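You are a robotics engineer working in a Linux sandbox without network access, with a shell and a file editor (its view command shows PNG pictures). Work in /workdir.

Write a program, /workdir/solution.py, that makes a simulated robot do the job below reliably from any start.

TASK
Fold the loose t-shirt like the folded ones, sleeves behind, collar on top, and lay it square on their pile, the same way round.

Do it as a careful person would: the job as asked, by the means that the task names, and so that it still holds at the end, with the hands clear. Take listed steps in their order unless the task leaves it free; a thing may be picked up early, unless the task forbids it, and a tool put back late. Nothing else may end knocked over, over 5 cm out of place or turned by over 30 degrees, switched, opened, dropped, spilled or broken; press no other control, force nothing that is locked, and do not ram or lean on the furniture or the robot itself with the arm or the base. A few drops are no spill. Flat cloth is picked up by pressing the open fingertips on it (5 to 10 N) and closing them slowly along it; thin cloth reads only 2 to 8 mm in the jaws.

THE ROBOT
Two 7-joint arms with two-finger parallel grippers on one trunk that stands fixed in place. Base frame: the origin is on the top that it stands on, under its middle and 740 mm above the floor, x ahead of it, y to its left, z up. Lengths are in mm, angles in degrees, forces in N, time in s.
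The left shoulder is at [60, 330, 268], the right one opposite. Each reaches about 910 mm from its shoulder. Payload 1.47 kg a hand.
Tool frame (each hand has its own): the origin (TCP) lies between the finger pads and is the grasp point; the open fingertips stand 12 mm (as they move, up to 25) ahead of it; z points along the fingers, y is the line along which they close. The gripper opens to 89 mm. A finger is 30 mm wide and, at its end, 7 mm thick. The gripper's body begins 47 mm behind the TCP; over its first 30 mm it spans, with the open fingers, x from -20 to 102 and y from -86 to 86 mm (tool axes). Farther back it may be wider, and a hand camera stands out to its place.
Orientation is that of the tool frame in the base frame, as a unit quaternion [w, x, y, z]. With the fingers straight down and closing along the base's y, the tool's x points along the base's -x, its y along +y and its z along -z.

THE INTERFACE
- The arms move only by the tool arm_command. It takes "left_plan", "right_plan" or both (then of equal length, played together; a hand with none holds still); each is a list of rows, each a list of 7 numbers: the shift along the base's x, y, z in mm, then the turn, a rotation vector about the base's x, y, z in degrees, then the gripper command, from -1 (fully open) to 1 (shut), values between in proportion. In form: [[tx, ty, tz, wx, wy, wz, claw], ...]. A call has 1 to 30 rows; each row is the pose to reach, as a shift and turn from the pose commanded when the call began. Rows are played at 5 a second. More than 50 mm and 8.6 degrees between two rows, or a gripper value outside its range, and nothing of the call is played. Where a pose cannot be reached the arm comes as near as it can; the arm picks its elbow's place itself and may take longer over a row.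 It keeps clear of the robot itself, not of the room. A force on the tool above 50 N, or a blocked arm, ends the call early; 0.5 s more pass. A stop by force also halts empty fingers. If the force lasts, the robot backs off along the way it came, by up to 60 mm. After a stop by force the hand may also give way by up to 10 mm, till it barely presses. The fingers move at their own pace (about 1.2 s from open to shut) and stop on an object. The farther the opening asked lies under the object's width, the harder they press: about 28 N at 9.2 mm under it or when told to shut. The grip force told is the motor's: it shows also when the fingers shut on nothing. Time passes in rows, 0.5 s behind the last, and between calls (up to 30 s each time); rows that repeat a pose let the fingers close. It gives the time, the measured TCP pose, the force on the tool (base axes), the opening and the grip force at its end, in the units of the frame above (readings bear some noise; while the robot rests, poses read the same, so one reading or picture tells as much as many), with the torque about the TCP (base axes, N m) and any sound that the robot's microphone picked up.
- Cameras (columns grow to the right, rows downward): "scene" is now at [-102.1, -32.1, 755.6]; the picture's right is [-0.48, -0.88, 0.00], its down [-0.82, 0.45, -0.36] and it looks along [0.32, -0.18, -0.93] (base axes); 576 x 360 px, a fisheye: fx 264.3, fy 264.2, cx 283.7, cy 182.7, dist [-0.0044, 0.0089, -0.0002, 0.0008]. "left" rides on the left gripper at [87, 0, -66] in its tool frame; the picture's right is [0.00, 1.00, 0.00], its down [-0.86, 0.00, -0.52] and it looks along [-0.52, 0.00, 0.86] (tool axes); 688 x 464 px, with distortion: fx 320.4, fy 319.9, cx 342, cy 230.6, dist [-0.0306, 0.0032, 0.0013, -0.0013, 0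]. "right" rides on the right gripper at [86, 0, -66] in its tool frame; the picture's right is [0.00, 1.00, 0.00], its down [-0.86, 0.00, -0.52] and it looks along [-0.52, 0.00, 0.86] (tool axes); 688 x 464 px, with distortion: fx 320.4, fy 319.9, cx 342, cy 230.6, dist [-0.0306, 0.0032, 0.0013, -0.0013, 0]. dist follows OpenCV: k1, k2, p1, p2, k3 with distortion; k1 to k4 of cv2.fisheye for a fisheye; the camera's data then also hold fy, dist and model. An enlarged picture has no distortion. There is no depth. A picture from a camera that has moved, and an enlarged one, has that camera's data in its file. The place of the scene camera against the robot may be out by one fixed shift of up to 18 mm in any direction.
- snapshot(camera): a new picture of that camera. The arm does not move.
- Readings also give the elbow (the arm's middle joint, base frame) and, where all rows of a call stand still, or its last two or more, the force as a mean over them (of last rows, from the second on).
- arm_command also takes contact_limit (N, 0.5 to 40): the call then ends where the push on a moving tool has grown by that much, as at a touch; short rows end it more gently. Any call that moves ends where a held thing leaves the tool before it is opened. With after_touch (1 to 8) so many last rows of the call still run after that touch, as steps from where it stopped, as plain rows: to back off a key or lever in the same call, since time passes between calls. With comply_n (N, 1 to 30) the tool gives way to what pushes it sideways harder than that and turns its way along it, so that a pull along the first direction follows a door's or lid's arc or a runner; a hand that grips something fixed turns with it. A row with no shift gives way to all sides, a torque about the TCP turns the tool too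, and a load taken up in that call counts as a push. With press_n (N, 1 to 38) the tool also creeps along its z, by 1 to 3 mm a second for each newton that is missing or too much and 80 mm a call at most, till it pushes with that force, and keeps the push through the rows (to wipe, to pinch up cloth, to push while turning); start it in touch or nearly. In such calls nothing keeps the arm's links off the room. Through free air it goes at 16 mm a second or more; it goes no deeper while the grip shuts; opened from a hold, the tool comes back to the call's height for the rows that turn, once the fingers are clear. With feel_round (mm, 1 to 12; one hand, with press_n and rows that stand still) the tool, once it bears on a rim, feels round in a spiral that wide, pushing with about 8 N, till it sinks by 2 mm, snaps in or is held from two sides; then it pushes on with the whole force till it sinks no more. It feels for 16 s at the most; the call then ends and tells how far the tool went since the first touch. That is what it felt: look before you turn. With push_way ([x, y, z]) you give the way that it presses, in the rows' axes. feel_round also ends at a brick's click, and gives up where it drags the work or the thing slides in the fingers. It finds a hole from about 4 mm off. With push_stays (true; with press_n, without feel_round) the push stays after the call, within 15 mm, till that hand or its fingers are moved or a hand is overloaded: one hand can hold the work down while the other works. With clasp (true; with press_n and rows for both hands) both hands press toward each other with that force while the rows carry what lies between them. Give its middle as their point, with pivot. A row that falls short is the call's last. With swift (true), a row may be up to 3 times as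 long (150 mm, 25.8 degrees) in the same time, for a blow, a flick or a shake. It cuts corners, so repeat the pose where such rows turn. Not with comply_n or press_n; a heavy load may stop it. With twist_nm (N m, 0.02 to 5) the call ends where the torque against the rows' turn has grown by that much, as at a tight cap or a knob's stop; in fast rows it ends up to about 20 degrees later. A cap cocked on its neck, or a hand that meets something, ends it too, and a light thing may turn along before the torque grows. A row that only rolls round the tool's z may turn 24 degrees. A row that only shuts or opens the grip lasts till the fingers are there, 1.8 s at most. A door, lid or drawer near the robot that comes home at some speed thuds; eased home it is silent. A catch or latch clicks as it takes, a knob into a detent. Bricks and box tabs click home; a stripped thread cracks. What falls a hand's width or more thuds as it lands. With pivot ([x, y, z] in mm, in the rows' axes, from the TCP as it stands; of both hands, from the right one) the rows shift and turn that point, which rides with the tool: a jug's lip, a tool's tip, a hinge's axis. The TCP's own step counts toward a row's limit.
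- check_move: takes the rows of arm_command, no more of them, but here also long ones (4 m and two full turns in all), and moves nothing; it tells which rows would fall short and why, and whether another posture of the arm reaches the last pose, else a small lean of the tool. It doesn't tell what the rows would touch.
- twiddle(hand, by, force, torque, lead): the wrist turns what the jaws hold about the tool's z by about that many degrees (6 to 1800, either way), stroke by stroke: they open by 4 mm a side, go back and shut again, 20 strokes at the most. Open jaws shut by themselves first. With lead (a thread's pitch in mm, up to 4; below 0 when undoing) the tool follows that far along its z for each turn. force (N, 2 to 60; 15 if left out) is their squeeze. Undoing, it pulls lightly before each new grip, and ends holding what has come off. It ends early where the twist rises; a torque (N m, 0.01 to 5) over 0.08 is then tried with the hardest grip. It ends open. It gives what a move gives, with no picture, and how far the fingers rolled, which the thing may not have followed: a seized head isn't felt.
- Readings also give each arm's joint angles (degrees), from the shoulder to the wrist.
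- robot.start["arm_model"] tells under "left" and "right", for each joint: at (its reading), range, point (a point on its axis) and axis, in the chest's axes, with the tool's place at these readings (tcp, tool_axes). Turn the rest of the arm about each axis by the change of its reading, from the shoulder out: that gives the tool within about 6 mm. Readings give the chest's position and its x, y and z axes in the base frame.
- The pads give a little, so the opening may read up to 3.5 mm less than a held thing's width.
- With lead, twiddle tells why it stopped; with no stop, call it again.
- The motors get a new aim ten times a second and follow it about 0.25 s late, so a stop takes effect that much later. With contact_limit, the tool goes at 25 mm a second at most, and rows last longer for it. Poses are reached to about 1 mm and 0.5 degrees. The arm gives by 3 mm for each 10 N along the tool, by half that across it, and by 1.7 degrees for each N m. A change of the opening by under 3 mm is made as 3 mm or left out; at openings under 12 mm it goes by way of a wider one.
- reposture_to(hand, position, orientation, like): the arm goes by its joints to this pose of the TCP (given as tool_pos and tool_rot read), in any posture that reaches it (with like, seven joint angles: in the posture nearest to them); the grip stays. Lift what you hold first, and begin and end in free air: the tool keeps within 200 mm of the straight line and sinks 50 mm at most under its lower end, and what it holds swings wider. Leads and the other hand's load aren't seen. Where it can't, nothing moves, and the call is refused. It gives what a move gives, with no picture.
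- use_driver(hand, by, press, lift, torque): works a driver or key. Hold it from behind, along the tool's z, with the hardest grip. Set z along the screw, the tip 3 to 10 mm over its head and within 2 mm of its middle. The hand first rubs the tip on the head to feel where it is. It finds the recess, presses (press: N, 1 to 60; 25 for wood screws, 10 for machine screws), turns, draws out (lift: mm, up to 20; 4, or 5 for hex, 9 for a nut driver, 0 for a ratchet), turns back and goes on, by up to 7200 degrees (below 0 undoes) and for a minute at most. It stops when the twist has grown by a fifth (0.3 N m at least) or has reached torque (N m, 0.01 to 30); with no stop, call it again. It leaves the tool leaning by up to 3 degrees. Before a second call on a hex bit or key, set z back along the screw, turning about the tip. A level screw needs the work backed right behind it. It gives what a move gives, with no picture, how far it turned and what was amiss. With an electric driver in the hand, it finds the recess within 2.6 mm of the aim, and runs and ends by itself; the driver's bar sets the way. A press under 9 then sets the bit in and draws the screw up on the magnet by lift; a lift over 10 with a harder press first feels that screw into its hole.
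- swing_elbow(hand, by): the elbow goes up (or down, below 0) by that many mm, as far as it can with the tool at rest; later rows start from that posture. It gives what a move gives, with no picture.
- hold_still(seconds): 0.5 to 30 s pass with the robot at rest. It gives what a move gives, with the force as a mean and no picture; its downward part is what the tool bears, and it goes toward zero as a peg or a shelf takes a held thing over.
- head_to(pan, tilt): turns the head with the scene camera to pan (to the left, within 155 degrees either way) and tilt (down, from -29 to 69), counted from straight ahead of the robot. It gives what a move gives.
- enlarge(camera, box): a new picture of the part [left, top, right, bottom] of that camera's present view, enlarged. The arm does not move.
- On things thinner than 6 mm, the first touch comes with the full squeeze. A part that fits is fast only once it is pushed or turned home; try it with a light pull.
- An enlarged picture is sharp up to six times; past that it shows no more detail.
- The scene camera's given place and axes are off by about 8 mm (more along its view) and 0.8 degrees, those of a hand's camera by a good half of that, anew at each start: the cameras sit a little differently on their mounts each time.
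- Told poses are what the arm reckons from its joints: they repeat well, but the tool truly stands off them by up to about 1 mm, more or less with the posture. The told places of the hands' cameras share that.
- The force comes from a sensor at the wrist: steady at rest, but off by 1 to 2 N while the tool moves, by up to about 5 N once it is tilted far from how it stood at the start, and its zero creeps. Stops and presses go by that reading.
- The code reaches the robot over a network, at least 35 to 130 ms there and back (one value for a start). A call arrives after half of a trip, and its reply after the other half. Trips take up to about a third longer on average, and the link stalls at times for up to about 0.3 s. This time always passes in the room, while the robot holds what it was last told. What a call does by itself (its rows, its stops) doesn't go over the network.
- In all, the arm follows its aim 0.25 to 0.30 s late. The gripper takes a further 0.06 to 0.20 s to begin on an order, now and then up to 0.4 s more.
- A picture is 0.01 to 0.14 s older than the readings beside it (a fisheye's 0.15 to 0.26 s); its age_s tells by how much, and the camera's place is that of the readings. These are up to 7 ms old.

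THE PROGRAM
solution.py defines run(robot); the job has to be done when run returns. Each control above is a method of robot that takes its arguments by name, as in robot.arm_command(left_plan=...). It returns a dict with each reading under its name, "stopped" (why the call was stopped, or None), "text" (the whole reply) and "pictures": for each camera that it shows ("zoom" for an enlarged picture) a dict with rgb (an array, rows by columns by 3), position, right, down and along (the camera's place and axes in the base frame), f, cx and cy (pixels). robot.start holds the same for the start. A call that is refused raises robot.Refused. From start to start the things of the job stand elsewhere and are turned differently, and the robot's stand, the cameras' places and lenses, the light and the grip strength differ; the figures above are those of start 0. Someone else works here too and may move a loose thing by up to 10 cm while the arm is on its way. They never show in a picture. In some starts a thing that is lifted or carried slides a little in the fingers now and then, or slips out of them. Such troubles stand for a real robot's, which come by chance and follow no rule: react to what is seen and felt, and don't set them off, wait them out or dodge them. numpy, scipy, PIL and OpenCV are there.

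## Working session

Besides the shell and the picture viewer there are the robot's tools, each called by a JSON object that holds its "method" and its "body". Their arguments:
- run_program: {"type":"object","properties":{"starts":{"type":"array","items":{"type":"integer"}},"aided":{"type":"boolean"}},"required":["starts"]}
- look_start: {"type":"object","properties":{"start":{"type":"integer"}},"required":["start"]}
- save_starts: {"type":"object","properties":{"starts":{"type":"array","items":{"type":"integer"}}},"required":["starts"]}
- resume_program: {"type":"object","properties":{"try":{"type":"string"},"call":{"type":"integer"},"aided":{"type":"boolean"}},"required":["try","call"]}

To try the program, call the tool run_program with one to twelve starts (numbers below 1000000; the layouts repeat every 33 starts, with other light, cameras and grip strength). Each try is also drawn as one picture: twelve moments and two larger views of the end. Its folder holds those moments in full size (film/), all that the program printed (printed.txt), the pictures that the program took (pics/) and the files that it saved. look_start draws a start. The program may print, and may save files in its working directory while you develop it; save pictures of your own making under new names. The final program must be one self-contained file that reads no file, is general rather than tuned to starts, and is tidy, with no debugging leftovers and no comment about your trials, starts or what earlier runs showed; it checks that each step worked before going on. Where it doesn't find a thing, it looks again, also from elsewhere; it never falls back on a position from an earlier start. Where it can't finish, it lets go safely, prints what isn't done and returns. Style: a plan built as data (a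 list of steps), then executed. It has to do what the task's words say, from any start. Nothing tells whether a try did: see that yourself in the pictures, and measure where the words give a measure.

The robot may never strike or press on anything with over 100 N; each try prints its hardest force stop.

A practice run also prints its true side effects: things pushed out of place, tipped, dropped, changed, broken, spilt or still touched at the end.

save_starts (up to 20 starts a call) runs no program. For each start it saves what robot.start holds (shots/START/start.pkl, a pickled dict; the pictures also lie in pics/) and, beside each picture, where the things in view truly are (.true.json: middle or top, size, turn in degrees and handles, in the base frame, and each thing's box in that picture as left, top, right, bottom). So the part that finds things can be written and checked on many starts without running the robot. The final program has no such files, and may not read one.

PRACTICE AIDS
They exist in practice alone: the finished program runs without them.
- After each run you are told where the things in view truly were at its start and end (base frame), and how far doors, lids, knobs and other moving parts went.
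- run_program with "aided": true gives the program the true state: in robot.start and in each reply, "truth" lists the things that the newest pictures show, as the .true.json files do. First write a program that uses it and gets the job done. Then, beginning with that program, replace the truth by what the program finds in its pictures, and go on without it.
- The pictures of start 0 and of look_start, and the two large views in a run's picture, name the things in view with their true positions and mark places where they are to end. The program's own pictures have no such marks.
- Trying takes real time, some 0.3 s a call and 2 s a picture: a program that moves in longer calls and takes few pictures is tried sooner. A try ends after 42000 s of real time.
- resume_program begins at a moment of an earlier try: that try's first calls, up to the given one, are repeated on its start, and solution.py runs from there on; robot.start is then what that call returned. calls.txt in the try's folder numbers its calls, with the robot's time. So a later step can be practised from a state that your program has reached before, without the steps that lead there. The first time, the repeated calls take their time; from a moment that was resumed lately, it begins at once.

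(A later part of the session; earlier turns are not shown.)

```bash
cd /workdir; cat src/e_job.py
```

```text
# ---------------------------------------------------------------- the job

class Job:
    """The steps of the job, and what they have found out so far."""

    def __init__(self, robot):
        self.arms = Arms(robot)
        self.eye = Eye(self.arms)
        self.table_end, self.walled = None, False
        self.pile = None         # where the pile is now
        self.home = None         # where it stood, once it has been slid from there
        self.site = None         # where the shirt is folded
        self.body = None         # where it has come to lie there
        self.rejections = 0      # how often the folded shirt has not passed as neat
        self.inset = 0           # how much farther in a tip is pinched after a miss
        self.seen = None         # the shirt's shape, as long as nothing has touched it

    # Looking and handling.

    def shape(self, near=None, z=6):
        """Finds the loose shirt, looking from other places if need be."""
        if self.seen is not None:
            return self.seen
        near = self.site.at(0, 215) if near is None else near
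        for place in (near, (330, -200), (330, 200), (200, 0)):
            for _ in range(2):
                reachable = SIDE[self.eye.hand] * np.clip(SIDE[self.eye.hand] * place[1], -90, 420)
                try:
                    view = self.eye.look(np.array([np.clip(place[0], 240, 430), reachable]))
                    self.seen = Shape(view, self.pile, self.table_end, z)
                except Trouble:
                    break
                if self.seen.whole:
                    return self.seen
                place = self.seen.middle
        if self.seen is None:
            raise Lost("the loose shirt is not to be seen")
        return self.seen

    def handle(self, *alternatives, taut=False):
        """Pinches the shirt and makes a move with it. If it slips, it is laid back."""
        self.seen = None
        paths = self.arms.stage(*alternatives)
        self.arms.pinch(paths)
        try:
            if taut:
                self.arms.play(paths, SHUT_KEY + 1, TAUT_KEY - 1)
                self.arms.pull_taut(paths, TAUT_KEY)
            self.arms.play(paths, (TAUT_KEY if taut else SHUT_KEY) + 1)
        except Trouble:
            self.arms.put_back(paths)
            raise

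    def look_at_pile(self):
        outward = bearing(self.pile.origin - BASE[self.eye.hand])
        return self.eye.look(self.pile.origin, 440, outward + np.array([0, 60, -60, 120, -120]))

    def measure_pile(self):
        piles = self.look_at_pile().piles()
        piles = [pile for pile in piles if norm(pile.origin - self.pile.origin) < 130]
        if not piles:
            raise Trouble("the pile is not to be seen")
        self.pile = piles[0]

    def stack_outline(self):
        return Shape(self.look_at_pile(), None, self.table_end, STACK_HEIGHT - 8)

    def neat(self, *measures):
        """Whether every (deviation, limit) keeps within its limit, which rejections widen."""
        leeway = 1 + 0.12 * max(self.rejections - 2, 0)
        passed = all(abs(deviation) < limit * leeway for deviation, limit in measures)
        self.rejections += not passed
        return passed

    def slide(self, alternatives, force):
        """Presses the fingertips on something with `force` and slides it over the table."""
        self.seen = None
        paths = self.arms.stage(*alternatives)
        self.arms.press(paths, force)
        self.arms.play(paths, SHUT_KEY)

    def push_pile(self, goal):
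        paths = self.arms.stage(*pushing(self.pile, goal))
        if not self.arms.descend(paths):
            raise Trouble("something is in the fingers' way")
        self.pile = goal
        self.arms.play(paths, DOWN_KEY + 1)

    def lay(self, *pairs, over=None):
        """Ways to lay the shirt by one of these pairs; `over` says whether it is to turn over."""
        return [laying_flat(tips, self.site, self.table_end, self.walled)
                for pair in pairs for tips in shared_out(pair, self.inset)
                if over is None or turns_over(tips, self.seen.middle) == over]

    def stretch(self, pair):
        return [stretching(tips, self.site, self.table_end)
                for tips in shared_out(pair, self.inset)]

    def draw(self, tip, surface=2):
        tail = drawing_line(self.pile, self.table_end, self.walled)
        return [drawing_out(hand, tip.shifted(0, -self.inset), surface, tail) for hand in SIDE]

    def spreading_moves(self, shape, last):
        """The moves that suit how the shirt lies, best first, each with its kind.

        Drawing the shirt out brings two of its far ends to light; stretching these lets a
        third hang free; laying it by two neighbours opens the hem. If it then lies face up,
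        it is turned over as it is laid by its hem or by one side.
        """
        hem = shape.hem()
        if hem:
            sleeves = [shape.end(corner.heading + turn) for corner, turn in zip(hem, (-75, 75))]
            for wanted in (True, False):
                if last != "hem laid":
                    yield "hem laid", self.lay(hem, over=wanted == shape.face_up)
                if shape.face_up and (wanted or last == "hem laid"):
                    yield "laid", self.lay(*zip(hem, sleeves), over=wanted)
            yield "stretched", self.stretch(sleeves)
        elif last == "stretched":
            lowest = shape.end(180)
            near, far = sorted((shape.end(90), shape.end(-90)),
                               key=lambda end: norm(end.origin - lowest.origin))
            if norm(near.origin - lowest.origin) > 150:
                yield "laid", self.lay([lowest, near])
            yield "stretched", self.stretch([lowest, far])
        elif last == "drawn":
            line, width, length = shape.box(range(45, 136, 5))
            if max(width, length) > 330:
                yield "stretched", self.stretch([
                    shape.end(line.heading + 90 * (width > length) + turn) for turn in (0, 180)])
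        for tip in shape.tips():
            yield "drawn", self.draw(tip)

    def lies_flat(self, shape, allowance):
        self.body, length = shape.body(self.site)
        wanted = min(SHIRT_LENGTH - 6, self.table_end + 15 - self.body.origin[0]) - allowance
        return length > wanted and all(
            shape.edge(self.body, side, 40, 340).min() > HEM_WIDTH / 2 - 18
            and shape.edge(self.body, side, 300, 400).max() > SLEEVE_OUT - allowance
            for side in (1, -1))

    # The steps.

    def find_pile(self):
        for (x, y), hand in product(((300, 200), (240, 500), (110, 560), (400, 330)), SIDE):
            self.eye.hand = hand
            place = np.array([x, SIDE[hand] * y])
            piles = self.eye.look(place, yaws=(0, 60 * SIDE[hand])).piles()
            if piles:
                self.pile = piles[0]
                self.eye.hand = "left" if self.pile.origin[1] > 0 else "right"
                return
        raise Trouble("the pile is not to be seen")

    def survey(self):
        ahead = np.array([575, 80 * SIDE[self.eye.hand]])
        view = self.eye.look(ahead - (105, 0))
        self.table_end, self.walled = view.table_edge(ahead)
        self.arms.walls = (-np.inf, self.table_end - 10) if self.walled else (REAR, np.inf)
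        self.measure_pile()
        self.eye.calibrate(self.pile.at(0, -PRINT_TO_MIDDLE))
        self.table_end, _ = View(view.picture, self.eye.error).table_edge(ahead)
        self.site = folding_site(self.table_end, self.walled)
        self.measure_pile()

    def clear_site(self):
        if abs(pile_corners(self.pile)[:, 1]).min() < SITE_HALF_WIDTH:
            self.fetch_pile()

    def fetch_pile(self):
        """Slides the pile until it is seen to stand beside the folding site."""
        self.measure_pile()
        goal = berth(self.home or self.pile)
        for _ in range(4):
            if (norm(self.pile.origin - goal.origin) < 20
                    and abs(wrap(self.pile.heading - goal.heading)) < 8):
                return
            self.home = self.home or self.pile
            try:
                self.slide(sliding(way_round_base(self.pile, goal), PILE_HEIGHT), 18)
                self.pile = goal
            except NoWay:
                raise
            except Trouble:
                hand, = self.arms.courses
                self.pile = Frame(self.arms.aim[hand][:2], self.pile.heading)
                self.arms.let_go()
            self.measure_pile()
        raise Trouble("the pile does not slide")

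    def spread(self):
        """Works toward a flat shirt. A move that fails twice gives way to the next best."""
        last, misses, lays = None, 0, 0
        for _ in range(45):
            shape = self.shape()
            if last == "hem laid" and shape.hem() and not shape.face_up:
                if self.lies_flat(shape, 4 * lays):
                    return
                lays += 1
            self.inset = 15 * (misses % 2)
            moves = [move for move in self.spreading_moves(shape, last) if move[1]]
            for kind, alternatives in moves[misses // 2:]:
                try:
                    self.handle(*alternatives, taut=kind != "drawn")
                except NoWay:
                    continue
                except Trouble as trouble:
                    print(f"The shirt was not {kind}: {trouble}.")
                    self.arms.let_go()
                    misses += 1
                else:
                    last, misses = kind, 0
                break
            else:
                raise Undone("the shirt is out of reach")
        raise Undone("the shirt will not lie flat")

    def fold_side(self, side):
        shape = self.shape()
        self.body, length = shape.body(self.body, None if side > 0 else PILE_WIDTH / 2 - 6)
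        shoulder = round(length) - 90
        half_width = shape.edge(self.body, side, 40, 60).mean()
        sleeve_end = shape.edge(self.body, side, shoulder, shoulder)[0]
        if (length < SHIRT_LENGTH - 35 or abs(half_width - HEM_WIDTH / 2) > 30
                or sleeve_end < HEM_WIDTH / 2):
            raise Undone("the shirt no longer lies flat")
        self.handle(folding_side(self.body, side, (min(175, sleeve_end - 20), shoulder),
                                 (half_width - 16, 35)))
        if abs(self.shape(z=12).edge(self.body, side, 30, 370) - PILE_WIDTH / 2 - 7).max() > 23:
            raise Undone("the side is not folded straight")

    def fold_half(self):
        shape = self.shape(z=12)
        if not shape.face_up:
            body, length = shape.body(self.body)
            if length < SHIRT_LENGTH - 35:
                raise Undone("the folded sides no longer lie flat")
            wanted = min(self.table_end - 60, 400) - body.at(0, length / 2 - 10)[0]
            self.handle(*(folding_half(body, length, pull, cost)
                          for cost, pull in enumerate(np.linspace(max(wanted, 10), 10, 4))))
        self.packet()

    def packet(self):
        """Checks the folded shirt on the table; gives its middle and its folded edge."""
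        shape = self.shape(z=15)
        for mark in shape.prints(20):
            middle, width, length = shape.box(mark.heading + np.arange(-30, 31))
            across, along = middle.local(mark.origin)
            if self.neat((width - PACKET_WIDTH, 20), (length - PACKET_LENGTH, 19), (across, 16),
                         (length / 2 - along - PRINT_TO_COLLAR, 20),
                         (wrap(mark.heading - middle.heading), 15)):
                return middle, middle.shifted(0, -length / 2)
        raise Undone("the folded shirt does not match the pile")

    def turn_round(self):
        goal = packet_place(self.table_end, self.walled)
        for _ in range(4):
            middle, _ = self.packet()
            if abs(wrap(middle.heading - goal.heading)) < 20:
                return
            self.slide(turning_round(middle, goal), 5)
        raise Trouble("the folded shirt does not turn")

    def stack(self):
        middle, fold = self.packet()
        excess = 2 * norm(middle.origin - fold.origin) - PACKET_LENGTH
        self.handle(*carries(fold, self.pile.shifted(0, 6 - 0.4 * excess)))

    def inspect(self):
        """Checks the shirt on the pile, and draws it off again unless it lies square."""
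        outline = self.stack_outline()
        size = len(outline.points) * CELL ** 2 / (PILE_WIDTH * PILE_LENGTH)
        uncovered = any(norm(top.origin - self.pile.origin) < 3 for top in outline.view.piles())
        if size < 0.85 or size > 1.25 and uncovered:
            raise Undone("the shirt is not on the pile")
        middle, width, _ = outline.box(self.pile.heading + np.arange(-20, 21))
        sideways, lengthways = middle.local(outline.points)
        for mark in outline.prints(STACK_HEIGHT):
            across, along = self.pile.local(mark.origin)
            if self.neat((pile_distance(self.pile, outline.points).max(), 21),
                         (np.ptp(sideways) - PILE_WIDTH, 23),
                         (np.ptp(lengthways) - PILE_LENGTH, 21),
                         (abs(sideways).max() - width / 2, 14), (across, 16), (along + 17, 20),
                         (wrap(mark.heading - self.pile.heading), 10),
                         (outline.view.roughness(self.pile), 4)):
                return
        for across, along in product((0, 50, -50), (-20, 50)):
            tips = [Frame(self.pile.at(across, along), heading) for heading in (0, 90, -90)]
            try:
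                self.handle(*(way for tip in tips for way in self.draw(tip, PILE_HEIGHT + 8)))
                break
            except Trouble:
                self.arms.let_go()
        raise Undone("the shirt did not lie square on the pile")

    def restore_pile(self):
        """Pushes the pile back until it is seen to stand where it stood.

        The shirt hides the pile's foot, so that is reckoned from the pushes, as far as the
        shirt's outline bears it out.
        """
        if not self.home:
            return
        for pushes in range(7):
            top, *size = self.stack_outline().box(self.pile.heading + np.arange(-40, 41))
            self.pile = Frame(top.origin + np.clip(self.pile.origin - top.origin, -14, 14),
                              top.heading + np.clip(wrap(self.pile.heading - top.heading), -12, 12))
            if norm(top.origin - self.home.origin) < 26 + 2.5 * pushes:
                if max(np.subtract(size, (PILE_WIDTH, PILE_LENGTH))) > 35:
                    raise Trouble("the shirt has shifted on the pile")
                return
            shift = next_push(Frame(top.origin, self.pile.heading), self.home, 12 + 3 * pushes)
            try:
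                self.push_pile(self.pile.shifted(*shift))
            except Trouble as trouble:
                print(f"The pile was not pushed: {trouble}.")
                self.arms.let_go()
        raise Trouble("the pile is not back in its place")

    def withdraw(self):
        self.arms.park()


PLAN = [
    ("find the pile", Job.find_pile, ()),
    ("measure the table and the pile", Job.survey, ()),
    ("make room to fold", Job.clear_site, ()),
    ("spread the shirt out face down", Job.spread, ()),
    ("fold the left side in", Job.fold_side, (1,)),
    ("fold the right side in", Job.fold_side, (-1,)),
    ("fold the shoulders to the hem", Job.fold_half, ()),
    ("turn the shirt the pile's way round", Job.turn_round, ()),
    ("bring the pile within reach", Job.fetch_pile, ()),
    ("lay the shirt on the pile", Job.stack, ()),
    ("check that it lies square", Job.inspect, ()),
    ("put the pile back", Job.restore_pile, ()),
    ("take the hands away", Job.withdraw, ()),
]
RESUME_AT = {Undone: Job.spread, Lost: Job.inspect}
SETBACKS = 12


def run(robot):
    job, step = Job(robot), 0
    for _ in range(SETBACKS):
        try:
            while step < len(PLAN):
                _, action, arguments = PLAN[step]
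                action(job, *arguments)
                step += 1
            print("The shirt is folded and lies on the pile.")
            return
        except (Trouble, robot.Refused) as trouble:
            print(f"Setback while trying to {PLAN[step][0]}: {trouble}.")
            if type(trouble) in RESUME_AT:
                step = [action for _, action, _ in PLAN].index(RESUME_AT[type(trouble)])
        try:
            job.arms.let_go()
        except (Trouble, robot.Refused) as trouble:
            print(f"Setback while letting go: {trouble}.")
    print("Not done:", "; ".join(name for name, _, _ in PLAN[step:]) + ".")
```

```bash
cd /workdir; cat src/c_eye.py; cat dev/build.sh; cat dev/mock.py; ls runs | tail -30
```

```text
# ---------------------------------------------------------------- seeing

CELL = 2                 # size of a cell in the maps of the table


class View:
    """A hand camera's picture, with `error` (shift and turn of its mount) taken out."""

    def __init__(self, picture, error=np.zeros(6)):
        self.picture = picture
        axes = np.array([picture["right"], picture["down"], picture["along"]]).T
        self.position = picture["position"] + axes @ error[:3]
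        self.axes = axes @ Rotation.from_rotvec(error[3:], degrees=True).as_matrix()

    def colours(self, middle, half, z):
        """The cells of a square round `middle` at height z, and their colours."""
        steps = np.arange(-half, half, CELL)
        cells = middle + np.stack(np.meshgrid(steps, steps, indexing="ij"), axis=-1)
        rays = (np.dstack([cells, np.full(cells.shape[:2], z)]) - self.position) @ self.axes
        x, y = (rays[..., i] / np.maximum(rays[..., 2], 1) for i in (0, 1))
        picture, r2 = self.picture, np.minimum(x * x + y * y, 4)
        k1, k2, p1, p2, k3 = picture.get("dist", np.zeros(5))
        radial = 1 + r2 * (k1 + r2 * (k2 + r2 * k3))
        columns = picture["f"] * (x * radial + 2 * p1 * x * y + p2 * (r2 + 2 * x * x))
        rows = (picture.get("fy", picture["f"])
                * (y * radial + 2 * p2 * x * y + p1 * (r2 + 2 * y * y)))
        image = cv2.GaussianBlur(np.asarray(picture["rgb"], np.float32), (0, 0), 0.6)
        return cells, cv2.remap(image, np.float32(columns + picture["cx"]),
                                np.float32(rows + picture["cy"]), cv2.INTER_LINEAR)

    def cloth(self, z, middle=None, half=520):
        """Cells at height z, which of them show red cloth, and their colours."""
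        cells, colours = self.colours(self.position[:2] if middle is None else middle, half, z)
        red, green, blue = colours.transpose(2, 0, 1)
        mask = ((red - green) / (red + green + 25) > 0.17) & (
            (green - blue) / (green + blue + 25) < 0.2)
        return cells, mask, colours

    def prints(self, z):
        """Frames on the chest prints that lie in full view, heading for the collar."""
        cells, mask, _ = self.cloth(z)
        labels, _ = ndimage.label(ndimage.binary_fill_holes(mask) & ~mask)
        found = []
        for label in np.flatnonzero(np.bincount(labels.ravel()) * CELL ** 2 > 1200)[1:]:
            points = cells[labels == label]
            spread = (points - points.mean(0)) @ [1, 1j]
            if 35 < abs(spread).max() < 75:
                top = np.angle(spread[abs(spread).argmax()], deg=True)
                heading = top + wrap(np.angle((spread ** 3).sum(), deg=True) - 3 * top) / 3
                found.append(Frame(points.mean(0), heading))
        return found

    def piles(self):
        """Frames in the middle of the folded shirts that lie on top."""
        cells, mask, _ = self.cloth(PILE_HEIGHT)
        frames = [mark.shifted(0, PRINT_TO_MIDDLE) for mark in self.prints(PILE_HEIGHT)]
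        return [frame for frame in frames if mask[pile_distance(frame, cells) < -12].mean() > 0.7]

    def roughness(self, pile):
        """The steepest shading on the pile's top shirt, as a multiple of its grain."""
        cells, mask, colours = self.cloth(STACK_HEIGHT, pile.origin, 150)
        across, along = pile.local(cells)
        plain = (ndimage.binary_erosion(mask, iterations=5)
                 & (abs(across) < 80) & (along > -70) & (along < 45))
        slopes = ndimage.gaussian_gradient_magnitude(np.log(colours[..., 0] + 5), 1.2)[plain]
        return np.percentile(slopes, 98) / max(np.median(slopes), 0.01) if plain.any() else np.inf

    def table_edge(self, middle):
        """How far ahead the table ends, near `middle`, and whether a plain wall follows."""
        cells, mask, colours = self.cloth(0, middle, 185)
        shade = np.log(colours + 5)
        shade[ndimage.binary_dilation(mask, iterations=8)] = np.nan
        steps = np.ma.median(np.ma.masked_invalid(shade[4:] - shade[:-4]), axis=1)
        steps = abs(steps.filled(0)).max(1)
        first = int(np.argmax(steps > min(0.05, 0.9 * steps.max())))
        row = first + int(steps[first:first + 6].argmax()) + 2
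        beyond = np.nan_to_num(shade[min(row + 6, len(shade) - 2):row + 26, :, 1])
        beyond = ndimage.uniform_filter1d(beyond, 9, axis=0)
        floor_joints = (ndimage.median_filter(beyond, (1, 11)) - beyond > 0.08).mean()
        return cells[row, 0, 0], floor_joints < 0.02


class Eye:
    """Looks straight down with one hand's camera."""

    def __init__(self, arms):
        self.arms, self.hand, self.error = arms, "left", np.zeros(6)

    def snapshot(self, hand):
        picture = self.arms.robot.snapshot(camera=hand)["pictures"][hand]
        return View(picture, self.error * (hand == self.hand))

    def look(self, xy, height=560, yaws=(0,)):
        self.arms.stage({self.hand: [
            Path(xy - 53 * direction(yaw), height - 114, yaw, 19 * direction(yaw), cost=rank)
            for rank, yaw in enumerate(yaws)]})
        return self.snapshot(self.hand)

    def calibrate(self, mark):
        """Finds the camera's error from views of the pile's print from several sides."""
        outward = bearing(mark - BASE[self.hand])
        sightings = []
        for turn, height, aside in ((0, 520, 130), (0, 300, -90), (110, 330, 70),
                                    (110, 520, -60), (-110, 520, 60), (-110, 330, -70)):
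            above = Frame(mark + 40 * direction(outward), outward + turn).at(aside, 0)
            try:
                view = self.look(above, height, [outward + turn * share for share in (1, 0.7)])
            except Trouble:
                continue
            sightings += [(view.picture, ([*seen.origin, PILE_HEIGHT] - view.position) @ view.axes)
                          for seen in view.prints(PILE_HEIGHT) if norm(seen.origin - mark) < 60]

        def misfit(unknown):
            parts = [unknown[:3] / 4, unknown[3:6] / 0.35, (unknown[6:] - mark) / 10]
            for picture, ray in sightings:
                view = View(picture, unknown[:6])
                ray = view.axes @ ray
                hit = view.position + ray * (PILE_HEIGHT - view.position[2]) / ray[2]
                parts.append(hit[:2] - unknown[6:])
            return np.concatenate(parts)

        fit = least_squares(misfit, np.r_[self.error, mark], loss="soft_l1")
        if len(sightings) < 3 or abs(fit.fun[8:]).max() > 4:
            raise Trouble("the views of the pile do not agree")
        self.error = fit.x[:6]


class Shape:
    """The outline, at height z, of the largest piece of cloth apart from `pile`."""

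    def __init__(self, view, pile, table_end, z):
        cells, mask, colours = view.cloth(z)
        loose = mask & (cells[..., 0] < table_end + 60)
        if pile is not None:
            above = (view.position[2] - PILE_HEIGHT) / (view.position[2] - z)
            on_top = view.position[:2] + (cells - view.position[:2]) * above
            loose &= np.minimum(pile_distance(pile, cells), pile_distance(pile, on_top)) > 10
        labels, _ = ndimage.label(ndimage.binary_opening(loose))
        sizes = np.bincount(labels.ravel(), minlength=2)[1:] * CELL ** 2
        if sizes.max() < 4000:
            raise Trouble("the loose shirt is not in view")
        shirt = ndimage.binary_fill_holes(labels == sizes.argmax() + 1)
        white = shirt & ~mask & (colours[..., 1] > 1.5 * np.median(colours[shirt][:, 1]))
        self.view, self.points = view, cells[shirt]
        self.middle = self.points.mean(0)
        self.supported = self.points[self.points[:, 0] < max(table_end - 20, self.middle[0])]
        self.face_up = white.sum() * CELL ** 2 > 600
        self.whole = colours[ndimage.binary_dilation(shirt, iterations=3)].any(axis=1).all()

    def prints(self, z):
        return [mark for mark in self.view.prints(z) if norm(mark.origin - self.middle) < 110]

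    def end(self, heading):
        """A frame on the part on the table that reaches farthest in a direction."""
        reach = self.supported @ direction(heading)
        return Frame(self.supported[reach > reach.max() - 8].mean(0), heading)

    def tips(self):
        """Frames on the parts that stick out, heading outward; long, broad ones first."""
        points, tips = self.supported, []
        while len(points) and len(tips) < 3:
            far = points[norm(points - self.middle).argmax()]
            tips.append(Frame(far, bearing(far - self.middle)))
            points = points[(points - self.middle) @ tips[-1].along
                            < 0.7 * norm(points - self.middle)]
        return sorted(tips, key=lambda tip: -norm(tip.origin - self.middle)
                      * (norm(self.points - tip.origin) < 25).sum() ** 0.4)

    def box(self, headings):
        """The smallest rectangle round nearly all of it: middle, width and length."""
        boxes = []
        for heading in headings:
            frame = Frame(self.middle, heading)
            low, high = np.percentile(frame.local(self.points), [2, 98], axis=1)
            boxes.append((frame.shifted(*(low + high) / 2), *(high - low) / 0.96))
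        return min(boxes, key=lambda box: box[1] * box[2])

    def hem(self):
        """Frames in both corners of the hem, heading outward, if it lies open; else None."""
        area = len(self.points) * CELL ** 2
        least = HEM_WIDTH - (50 if area > 100000 else 0)
        best, best_fill = None, 0.9
        for heading in range(-180, 180, 3):
            across, along = Frame(self.middle, heading).local(self.points)
            depth = along.max() - along
            band, behind = across[abs(depth - 37) < 25], across[abs(depth - 95) < 15]
            fill = len(band) * CELL ** 2 / (50 * (np.ptp(band) + CELL))
            near = self.points[depth < 62]
            corners = [Frame(near[(near @ direction(heading + turn)).argmax()], heading + turn)
                       for turn in (-45, 45)]
            if (fill > best_fill and len(behind) and np.ptp(behind) > least - 8
                    and least - 25 < np.ptp(band) < HEM_WIDTH + 35
                    and least - 40 < norm(corners[0].origin - corners[1].origin) < HEM_WIDTH + 30):
                best, best_fill = corners, fill
        return best if area > 52000 else None

    def body(self, rough, left=None):
        """The shirt's frame, at its hem and heading for the neck, and its length.

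        Its middle lies `left` from its left edge, or else midway between its edges.
        """
        across, along = rough.local(self.points)
        halves = [(side * across > 0) & (side * across < 80) for side in (1, -1)]
        if not all(half.any() and np.ptp(along[half]) > 150 for half in halves):
            raise Undone("the shirt is not where it was laid")
        start = np.percentile(along[abs(across) < 80], 0.5)
        band = across[abs(along - start - 80) < 30]
        waist = rough.at(band.mean() if left is None else np.percentile(band, 99) - left,
                         start + 80)
        neck = np.mean([self.points[half & (along > along[half].max() - 5)].mean(0)
                        for half in halves], axis=0)
        return Frame(waist, bearing(neck - waist)).shifted(0, -80), norm(neck - waist) + 84

    def edge(self, frame, side, first, last):
        """How far out one side lies, in bands of 20 mm along the frame."""
        across, along = frame.local(self.points)
        return np.array([np.max(side * across[abs(along - middle) < 10], initial=0)
                         for middle in range(first, last + 1, 20)])


#!/bin/bash
# build.sh [hook file] : writes solution.py, and dev/sol.py without hooks
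cd /workdir/src; cat a_head.py b_arms.py c_eye.py d_moves.py e_job.py > ../dev/sol.py; cp ../dev/sol.py ../solution.py
for f in "$@"; do cat ../dev/$f >> ../solution.py; done; python3 -m py_compile ../solution.py
import sys,pickle,time,os
from sol import *; import sol
from lay import *
from why import why
V=float(os.environ.get('V',1e9))
np.set_printoptions(precision=0,suppress=True,linewidth=200)
class Mock:
    class Refused(Exception): pass
    def __init__(s,st): s.start=pickle.load(open(f'/workdir/shots/{st}/start.pkl','rb'))
def best(A,*alts):
    r=A.choices(*alts); return r[0] if r else (np.inf,{},[])
def park(A):
    for h,c in best(A,{})[1].items(): A.reading[h+'_joint angles']=np.degrees(c.start)
P=lambda f:'(%.0f,%.0f)'%tuple(f.origin)
def test(st,only=None):
    T=truth(st); J=Job(Mock(st)); A=J.arms; pile=J.pile=Frame(T['top']['centre'][:2],T['top']['yaw']+90); walled=J.walled=pile.along[0]>0; end=J.table_end=EDGE[st]
    if walled: A.walls=(-np.inf,end-10)
    park(A); site=J.site=folding_site(end,walled); B=berth(pile); early=abs(pile_corners(pile)[:,1]).min()<245
    out=[f"{st:2d} {P(pile)}{pile.heading%360:.0f}>{P(B)}{B.heading%360:.0f}{'*'*int(early)} site{P(site)}"]
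    def rec(n,*alts):
        if only and n not in only: return
        c,ch,w=best(A,*alts); x=''
        if c>30 and V<1e9:
            sol.WORST_COST=1000; c,ch,w=best(A,*alts); sol.WORST_COST=30
        for h in w: x+=h[0]*(len(w)==1)+(f'/{ch[h].path.cost:.1f}' if ch[h].path.cost>1 else '')+'s'*int(np.isfinite(ch[h].swing))
        if c>6: out.append(f'{n}:{c:.0f}{x}'+('!!!' if c>30 else ''))
        if c>V and ch: out.append('\n'+why(A,ch)+'\n')
    c=np.array(T['tee']['centre'][:2]); a=np.array(T['tee']['own_corners'][3][:2]); tip=Frame(a,bearing(a-c)).shifted(0,30)
    J.pile=B if early else pile; tail=drawing_line(J.pile,end,walled); out.append(f'tail{P(tail)}')
    rec('draw',*J.draw(tip))
    rec('slide',*sliding(way_round_base(pile,B),42)); p=B; n=0
    while norm(p.origin-pile.origin)>26+2.5*n:
        q=p.shifted(*next_push(p,pile,12+3*n)); n+=1; rec('back',*pushing(p,q)); p=q
        if only==['back']: out.append(P(q)+'b%.0f,e%.0f'%(pile_distance(q,np.array(list(BASE.values()))).min()-63,end-pile_corners(q)[:,0].max()))
    rec('str',stretching({'left':Frame(tail.at(0,-80),100),'right':Frame(tail.at(-410,0),-80)},site,end))
    far=min(end-45,450)
    rec('lay',*J.lay([Frame((far-230,s*152),s*135) for s in (1,-1)]))
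    rec('tiplay',*J.lay([Frame((far-230,70),180),Frame((far,255),90)])); rec('sidelay',*J.lay([Frame((site.origin[0]+10,152),135),Frame((site.origin[0]+320,152),45)]))
    rec('farlay',*J.lay([Frame((far,s*152),s*45) for s in (1,-1)]))
    for s in(1,-1): rec('side',folding_side(site,s,(175,342),(140,35)))
    rec('half',*(folding_half(site,436,p,c) for c,p in enumerate(np.linspace(max(min(end-60,400)-site.origin[0]-208,10),10,4))))
    class S: middle=site.at(0,220)
    J.seen=S; sd=[[Frame(site.at(s*152,0),s*135),Frame(site.at(s*215,345),s*60)] for s in(1,-1)]
    rec('flip',*J.lay(*sd,over=True)); rec('turn',*J.lay(*sd,over=False))
    for s in (1,-1):
        hem=[Frame(site.at(s*160,15),s*125),Frame(site.at(s*205,305),s*35)]
        rec('hflip',*J.lay(hem,over=True)); rec('hturn',*J.lay(hem,over=False)); rec('fflip',*J.lay([hem[1],Frame((min(end-25,site.origin[0]+440),-s*100),-s*40)],over=True))
    if walled: rec('spin',*turning_round(Frame(site.at(0,120),180),packet_place(end,walled)))
    rec('carry',*carries(packet_place(end,walled).shifted(0,-114),B))
    J.pile=B
    rec('off',*(o for h in (0,90,-90) for o in J.draw(Frame(B.origin,h),50)))
    print(*out,flush=True)
if __name__=='__main__':
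    only=[a for a in sys.argv[1:] if not a.isdigit()]
    for st in [int(a) for a in sys.argv[1:] if a.isdigit()] or sorted(EDGE): test(st,only)
030_start342
030_start346
030_start351
030_start352
030_start353
030_start360
031_start335
031_start337
031_start338
031_start342
031_start366
031_start368
031_start371
031_start374
031_start375
031_start378
031_start383
031_start392
032_start397
032_start399
032_start400
032_start401
032_start402
032_start405
032_start407
032_start409
032_start410
032_start413
032_start414
032_start415
```

```bash
cd /workdir; sed -n 235,275p runs/032_start410/calls.txt | cut -c1-420; cat runs/032_start410/printed.txt
```

```text
235 541.1 s reposture_to
236 542.8 s arm_command
237 542.9 s snapshot
238 545.6 s reposture_to
239 548.0 s reposture_to
240 549.5 s arm_command
241 550.6 s arm_command
242 553.4 s arm_command
243 559.0 s arm_command
244 562.1 s arm_command
245 564.4 s arm_command
246 571.9 s arm_command
247 573.2 s arm_command
248 576.0 s reposture_to
249 578.2 s reposture_to
250 579.9 s arm_command
251 580.0 s snapshot
252 583.1 s reposture_to
253 584.9 s reposture_to
254 586.8 s reposture_to
255 588.1 s arm_command
256 589.0 s arm_command
257 591.0 s reposture_to
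258 593.5 s reposture_to
259 593.6 s snapshot
260 597.0 s reposture_to
261 599.6 s reposture_to
262 601.6 s reposture_to
263 602.5 s arm_command
264 603.6 s arm_command
265 606.2 s reposture_to
266 608.5 s reposture_to
267 608.6 s snapshot
268 612.4 s reposture_to
269 615.0 s reposture_to
270 617.4 s arm_command
271 619.3 s arm_command
272 622.1 s arm_command
273 623.0 s arm_command
274 624.7 s arm_command
275 628.6 s arm_command
Setback while trying to fold the shoulders to the hem: the folded shirt does not match the pile.
The shirt was not stretched: stopped in row 1 (right hand): the held thing left the tool; the commanded pose is now the measured one.
The shirt was not hem laid: stopped (right hand): the force on the tool passed its limit at 80 N (the readings are from after the stop); the commanded pose is now the measured one.
The shirt was not hem laid: stopped (right hand): the force on the tool passed its limit at 110 N (the readings are from after the stop) (hand on the other arm); the commanded pose is now the measured one.
The shirt is folded and lies on the pile.
```

```bash
cd /workdir; ls runs/032_start410 runs/032_start410/pics | head -120; cat runs/032_start410/pics/298*.json; cat dev/hook.py; cat dev/tr.py; cat dev/uin.py
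```

```text
runs/032_start410:
calls.txt
film
film.png
pics
printed.txt
solution.py

runs/032_start410/pics:
000_left.json
000_left.png
000_right.json
000_right.png
000_scene.json
000_scene.png
004_left.json
004_left.png
006_left.json
006_left.png
009_left.json
009_left.png
011_left.json
011_left.png
014_left.json
014_left.png
016_left.json
016_left.png
019_left.json
019_left.png
022_left.json
022_left.png
024_left.json
024_left.png
027_left.json
027_left.png
029_left.json
029_left.png
043_left.json
043_left.png
045_left.json
045_left.png
063_left.json
063_left.png
085_left.json
085_left.png
103_left.json
103_left.png
118_left.json
118_left.png
133_left.json
133_left.png
149_left.json
149_left.png
165_left.json
165_left.png
183_left.json
183_left.png
201_left.json
201_left.png
218_left.json
218_left.png
234_left.json
234_left.png
252_left.json
252_left.png
266_left.json
266_left.png
282_left.json
282_left.png
298_left.json
298_left.png
306_left.json
306_left.png
314_left.json
314_left.png
331_left.json
331_left.png
347_left.json
347_left.png
363_left.json
363_left.png
380_left.json
380_left.png
397_left.json
397_left.png
412_left.json
412_left.png
428_left.json
428_left.png
441_left.json
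441_left.png
453_left.json
453_left.png
468_left.json
468_left.png
470_left.json
470_left.png
485_left.json
485_left.png
486_left.json
486_left.png
492_left.json
492_left.png
498_left.json
498_left.png
{"position": [297.6, -0.2, 561.0], "right": [0.002, -1.0, -0.0023], "down": [-0.9782, -0.0025, 0.2077], "along": [-0.2077, 0.0018, -0.9782], "f": 320.4, "cx": 342.0, "cy": 230.6, "fy": 319.9, "dist": [-0.0306, 0.0032, 0.0013, -0.0013, 0], "model": "radial", "age_s": 0.019}
# ================================================================ development hooks
import time as _time, traceback as _tb, sys as _sys, builtins as _bi
np.set_printoptions(precision=1, suppress=True, linewidth=250)
_LOG = open('log.txt', 'w'); _T0 = _time.time(); G = dict(n=0, truth={}, t=0, maps=0, job=None)
def log(*a): _bi.print(*a, file=_LOG, flush=True)
def print(*a): log('PRINT', *a); _bi.print(*a)
class _R:
    def __init__(s, r): s._r = r; s.start = r.start; s.Refused = r.Refused; s.note(r.start)
    def note(s, o):
        for t in o.get('truth', []):
            if 'neck' in t: G['truth']['tee'] = t
            elif 'folded' in t['name']: G['truth']['top' if t['centre'][2] > 20 else 'low'] = t
    def __getattr__(s, name):
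        def f(**k):
            t = _time.time(); G['n'] += 1
            if name == 'reposture_to' and t - _T0 > G.get('limit', 4200): raise _Stop
            try: o = getattr(s._r, name)(**k)
            except s.Refused as e: log(f"  #{G['n']} {name} REFUSED", str(e)[:200]); raise
            s.note(o); G['t'] = o.get('time', G['t'])
            hs = [h for h in SIDE if h + '_plan' in k or k.get('hand') == h]
            if hs: log(f"  #{G['n']} {name[:4]} r{_time.time()-t:.0f} t{G['t']}", *[f"{h[0]}{np.round(o[h+'_tool_pos']).astype(int).tolist()} F{o[h+'_force']} g{o[h+'_finger_gap']} q{np.round(o[h+'_joint angles']).astype(int).tolist()}".replace(', ', ',') for h in hs],
                       *(['DQ%.0f' % abs(np.subtract(k['like'], o[hs[0] + '_joint angles'])).max()] if 'like' in k and abs(np.subtract(k['like'], o[hs[0] + '_joint angles'])).max() > 6 else []), ('STOP ' + o['stopped'][:120]) if o.get('stopped') else '')
            return o
        return f
def _wrapm(cls, name, after=None, before=None):
    old = getattr(cls, name)
    def new(self, *a, **k):
        if before: before(self, *a, **k)
        r = old(self, *a, **k)
        if after: after(self, r, *a, **k)
        return r
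    setattr(cls, name, new)
Frame.__repr__ = lambda f: f"F({f.origin[0]:.1f},{f.origin[1]:.1f},{f.heading:.1f})"
def _ch(self, r, *a):
    who = [f.name for f in _tb.extract_stack()[:-2] if f.name not in ('new', 'run', 'stage', 'grip', 'handle', '<module>', '<genexpr>', '_step')][-2:]
    log(' plan', *who, 'NONE' if not r else f"cost {r[0][0]:.1f} " + ' '.join(f"{h[0]}:pc{r[0][1][h].path.cost:.1f},sw{np.degrees(r[0][1][h].swing):.0f},k{np.round(r[0][1][h].path.keys[0][:6]).astype(int).tolist()}" for h in r[0][2]))
_wrapm(Arms, 'choices', _ch)
def savemap(view, tag, z, mid=(300, 0), half=330, pts=None):
    cells, col = view.colours(np.array(mid, float), half, z)
    im = np.clip(col * 200 / max(np.percentile(col, 85), 30), 0, 255).astype(np.uint8)[::-1, ::-1, ::-1].copy()
    if pts is not None:
        m = np.zeros(im.shape[:2], np.uint8); ij = ((cells[-1, -1] - pts) / CELL).round().astype(int); ok = ((ij >= 0) & (ij < len(m))).all(1); m[ij[ok, 0], ij[ok, 1]] = 1
        m = cv2.morphologyEx(m, cv2.MORPH_CLOSE, np.ones((2, 2)))
        cv2.drawContours(im, cv2.findContours(m, cv2.RETR_EXTERNAL, cv2.CHAIN_APPROX_NONE)[0], -1, (0, 255, 0), 1)
    G['maps'] += 1; cv2.imwrite(f"m{G['maps']:02d}_{G['n']}_{tag}.png", im)
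def _sh(self, r, view, pile, end, z):
    t = G['truth'].get('tee')
    log(f" SHAPE m{G['maps']+1} #{G['n']} mid{self.middle} area{len(self.points)*4} up{self.face_up} whole{self.whole}", t and (np.array(t['own_corners']).astype(int).tolist(), t['neck'], t['lies_open'], t['top_z']))
    if t and z > 40: log(' FULL', G['truth'])
    savemap(view, G.get('step', ''), z, (300, np.clip(self.middle[1], -150, 150)), pts=self.points)
    import pickle; pickle.dump((vars(view), pile and (pile.origin, pile.heading), end, z, t), open(f"m{G['maps']:02d}.pkl", 'wb'))
_wrapm(Shape, '__init__', _sh)
def true_pile():
    t = G['truth'].get('top'); return t and Frame(t['centre'][:2], t['yaw'] + 90)
def _mp(self, r):
    t = true_pile(); log(' PILE', self.pile, t and f"err {np.array(t.local(self.pile.origin))} {wrap(self.pile.heading-t.heading):.1f}")
_wrapm(Job, 'measure_pile', _mp)
class _Stop(Exception): pass
def _mk(name, f):
    def _step(job, *a):
        G['job'] = job; G['step'] = f.__name__
        if f.__name__ == G.get('stop'): raise _Stop
        log(f"STEP {name} #{G['n']} t{G['t']} real{_time.time()-_T0:.0f}"); f(job, *a)
        log(' STATE', dict(hand=job.eye.hand, error=job.eye.error.round(2).tolist(), **{k: v for k, v in vars(job).items() if k not in ('arms', 'eye', 'seen')}))
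    _step.__name__ = f.__name__
    return _step
_run = run
def run(robot):
    r = _R(robot)
    if 'setup' in globals(): setup(r)
    for i, (n, f, a) in enumerate(PLAN):
        PLAN[i] = (n, _mk(n, f), a)
        RESUME_AT.update({k: PLAN[i][1] for k, v in RESUME_AT.items() if v is f})
    try: _run(r)
    except _Stop: pass
    except Exception: log(_tb.format_exc()); _bi.print(_tb.format_exc()[-400:])
    log(f"END t{G['t']} real{_time.time()-_T0:.0f}", G['truth'])
_wrapm(View, 'table_edge', lambda s, r, m: log(' EDGE', r))
_wrapm(Job, 'neat', lambda s, r, *m: log(' NEAT', r, np.array([x[0] for x in m], float), s.rejections))
import sys,pickle; from rl import *
st=pickle.load(open('/workdir/shots/0/start.pkl','rb')); C={h[0]:Chain(h,st) for h in SIDE}; R=[]
for d in sorted(sum((glob.glob(f'/workdir/runs/{r}_start*') for r in sys.argv[1:]),[])):
    q={}; g={}; t=0; plan=''; gap=False
    for l in open(d+'/log.txt'):
        if l.startswith(' plan'): plan=' '.join(l.split()[1:3]); gap=True
        if 'REFUSED' in l: print(d[14:],l[:150].strip())
        m=re.match(r'  #(\d+) (\w+) r\d+ t([\d.]+)',l)
        if not m: continue
        for h,gg,qq in re.findall(r'([lr])\[[-\d,]+\] F\[.*?\] g([\d.]+) q(\[.*?\])',l):
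            n=np.radians(eval(qq)); o='lr'[h=='l']
            if m[2]=='repo' and h in q and o in q:
                J=q[h]+np.linspace(0,1,41)[:,None]*(n-q[h]); B=C[h].balls(J,[float(gg)]*41); O=C[o].balls(q[o][None],[g[o]])
                c=clearance(B,RADII,O,RADII); own=np.minimum(clearance(B,RADII,MAST_BALLS[:,:3],MAST_BALLS[:,3]),clearance(B[:,HAND],RADII[HAND],B[:,SHOULDER],RADII[SHOULDER]))
                R.append((c.min(),c[::5].min(),min(c[0],c[-1]),own.min(),min(own[0],own[-1]),B[:,FINGERS,2].min(),np.degrees(abs(n-q[h]).max()),float(m[3])-t,gap,d[14:],m[1],plan,'DQ' in l,'STOP' in l))
            q[h]=n; g[h]=float(gg)
        t=float(m[3]); gap=False
A=np.array([r[:9] for r in R],float); print(len(R),[(k,int((A[:,0]<k).sum())) for k in (0,15,25,40,60)],[(k,int((A[:,3]<k).sum())) for k in (-20,0,10,20)])
for r in sorted(R)[:22]: print(np.round(r[:8],1),*r[8:])
print()
for r in sorted(R,key=lambda r:r[3])[:14]: print(np.round(r[:8],1),*r[8:])
print('DQ',[r[9:11] for r in R if r[12]])
n=A[A[:,8]==0]
for lo in range(0,360,30):
    s=n[(n[:,6]>=lo)&(n[:,6]<lo+30)]
    if len(s): print(lo,len(s),np.percentile(s[:,7],[0,50,90,100]))
"""uin.py runs: each inspected stack of unhooked runs against the pile as last measured"""
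import sys; from rl import *; import sol
def err(d,fs):
    class A: pass
    views=[View(load(f)) for f in fs[:12]]; hand=fs[-1].split('_')[-1]
    S=[]
    for f,v in zip(fs,views):
        if not f.endswith(hand): continue
        for p in v.piles()[:1]:
            k=p.at(0,-PRINT_TO_MIDDLE)
            if not S or norm(k-S[0][2])<25: S.append((v.picture,([*k,PILE_HEIGHT]-v.position)@v.axes,k))
    mark=S[0][2]
    def misfit(u):
        parts=[u[:3]/4,u[3:6]/.35,(u[6:]-mark)/10]
        for p,r,_ in S:
            v=View(p,u[:6]); r=v.axes@r; parts.append((v.position+r*(PILE_HEIGHT-v.position[2])/r[2])[:2]-u[6:])
        return np.concatenate(parts)
    return least_squares(misfit,np.r_[np.zeros(6),mark],loss='soft_l1').x[:6]
ims=[]
for run in sys.argv[1:]:
  for d in sorted(glob.glob(f'/workdir/runs/{run}_start*')):
    no=lambda f:int(f.split('/')[-1].split('_')[0]); fs=[f for f in sorted(glob.glob(d+'/pics/*.png'),key=no) if no(f) and 'scene' not in f]; e=err(d,fs); P=None; pk_=None
    for f in fs[7:]:
        V=View(load(f),e)
        if V.position[2]>500:
            try: S=Shape(V,P,640,15)
            except Trouble: continue
            k=S.prints(20); pk_=None
            if k and len(S.points)*4<56000: B,w,l=S.box(k[0].heading+np.arange(-30,31)); pk_='%.0fx%.0f c%.0f'%(w,l,l/2-B.local(k[0].origin)[1]-120)
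            continue
        p=[q for q in V.piles() if norm(q.origin-V.position[:2])<90]
        if p:
            c,m,_=V.cloth(42,p[0].origin,150); dd=pile_distance(p[0],c); a,b=p[0].local(c); m&=dd<20
            if abs(b[m].min()+111)<5 and (m&(dd>3)).sum()<25 and b[m&(abs(a)<5)].max()>88: P=p[0]; continue
        S=Shape(V,None,700,50); k=S.prints(58)
        if not k: continue
        B,w,l=S.box(k[0].heading+np.arange(-30,31))
        if not pk_: continue
        a,b=P.local(S.points); sa,_=B.local(S.points); fl=[b[(a*s>40)].min() for s in (1,-1)]
        S6,S4=Shape(V,None,700,60),Shape(V,None,700,42)
        print(d[14:].replace('start',''),no(f),'pile %.0f'%P.heading,'packet',pk_,'| box %.0fx%.0f turn %.0f full %.0f'%(w,l,wrap(B.heading-P.heading),P.local(S4.points)[1].max()-P.local(S6.points)[1].min()),'dist %.0f ptp %.0f out %.0f'%(pile_distance(P,S.points).max(),np.ptp(sa)-189,abs(sa).max()-w/2),'LRCF',np.round([a.max()-94.5,-a.min()-94.5,b.max()-114.5,-fl[0]-114.5,-fl[1]-114.5]).astype(int).tolist(),'print',np.round([*P.local(k[0].origin),wrap(k[0].heading-P.heading)]).astype(int).tolist(),'r%.1f'%V.roughness(P)); pk_=None
        sol.CELL=1; c,col=V.colours(P.origin,230,50); sol.CELL=2
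        im=np.clip(col*215/max(np.percentile(col,85),30),0,255).astype(np.uint8)[::-1,::-1,::-1].copy(); n=len(im)
        im=cv2.warpAffine(im,cv2.getRotationMatrix2D((n/2,n/2),-P.heading,1),(n,n))
        for m,colr in ((0,(0,255,0)),(15,(0,255,255))):
            o=im.copy(); cv2.rectangle(o,(int(n/2-(94.5+m)),int(n/2-(114.5+m))),(int(n/2+(94.5+m)),int(n/2+(114.5+m))),colr,1); im=cv2.addWeighted(im,.55,o,.45,0)
        im=im[n//2-150:n//2+150,n//2-135:n//2+135].copy(); cv2.putText(im,d[-3:]+f' #{no(f)}',(3,14),0,.5,(255,0,0),2); ims.append(im)
ims+=[ims[0]*0]*(-len(ims)%6)
cv2.imwrite('/workdir/view/a.png',np.vstack([np.hstack(ims[i:i+6]) for i in range(0,len(ims),6)]))
```

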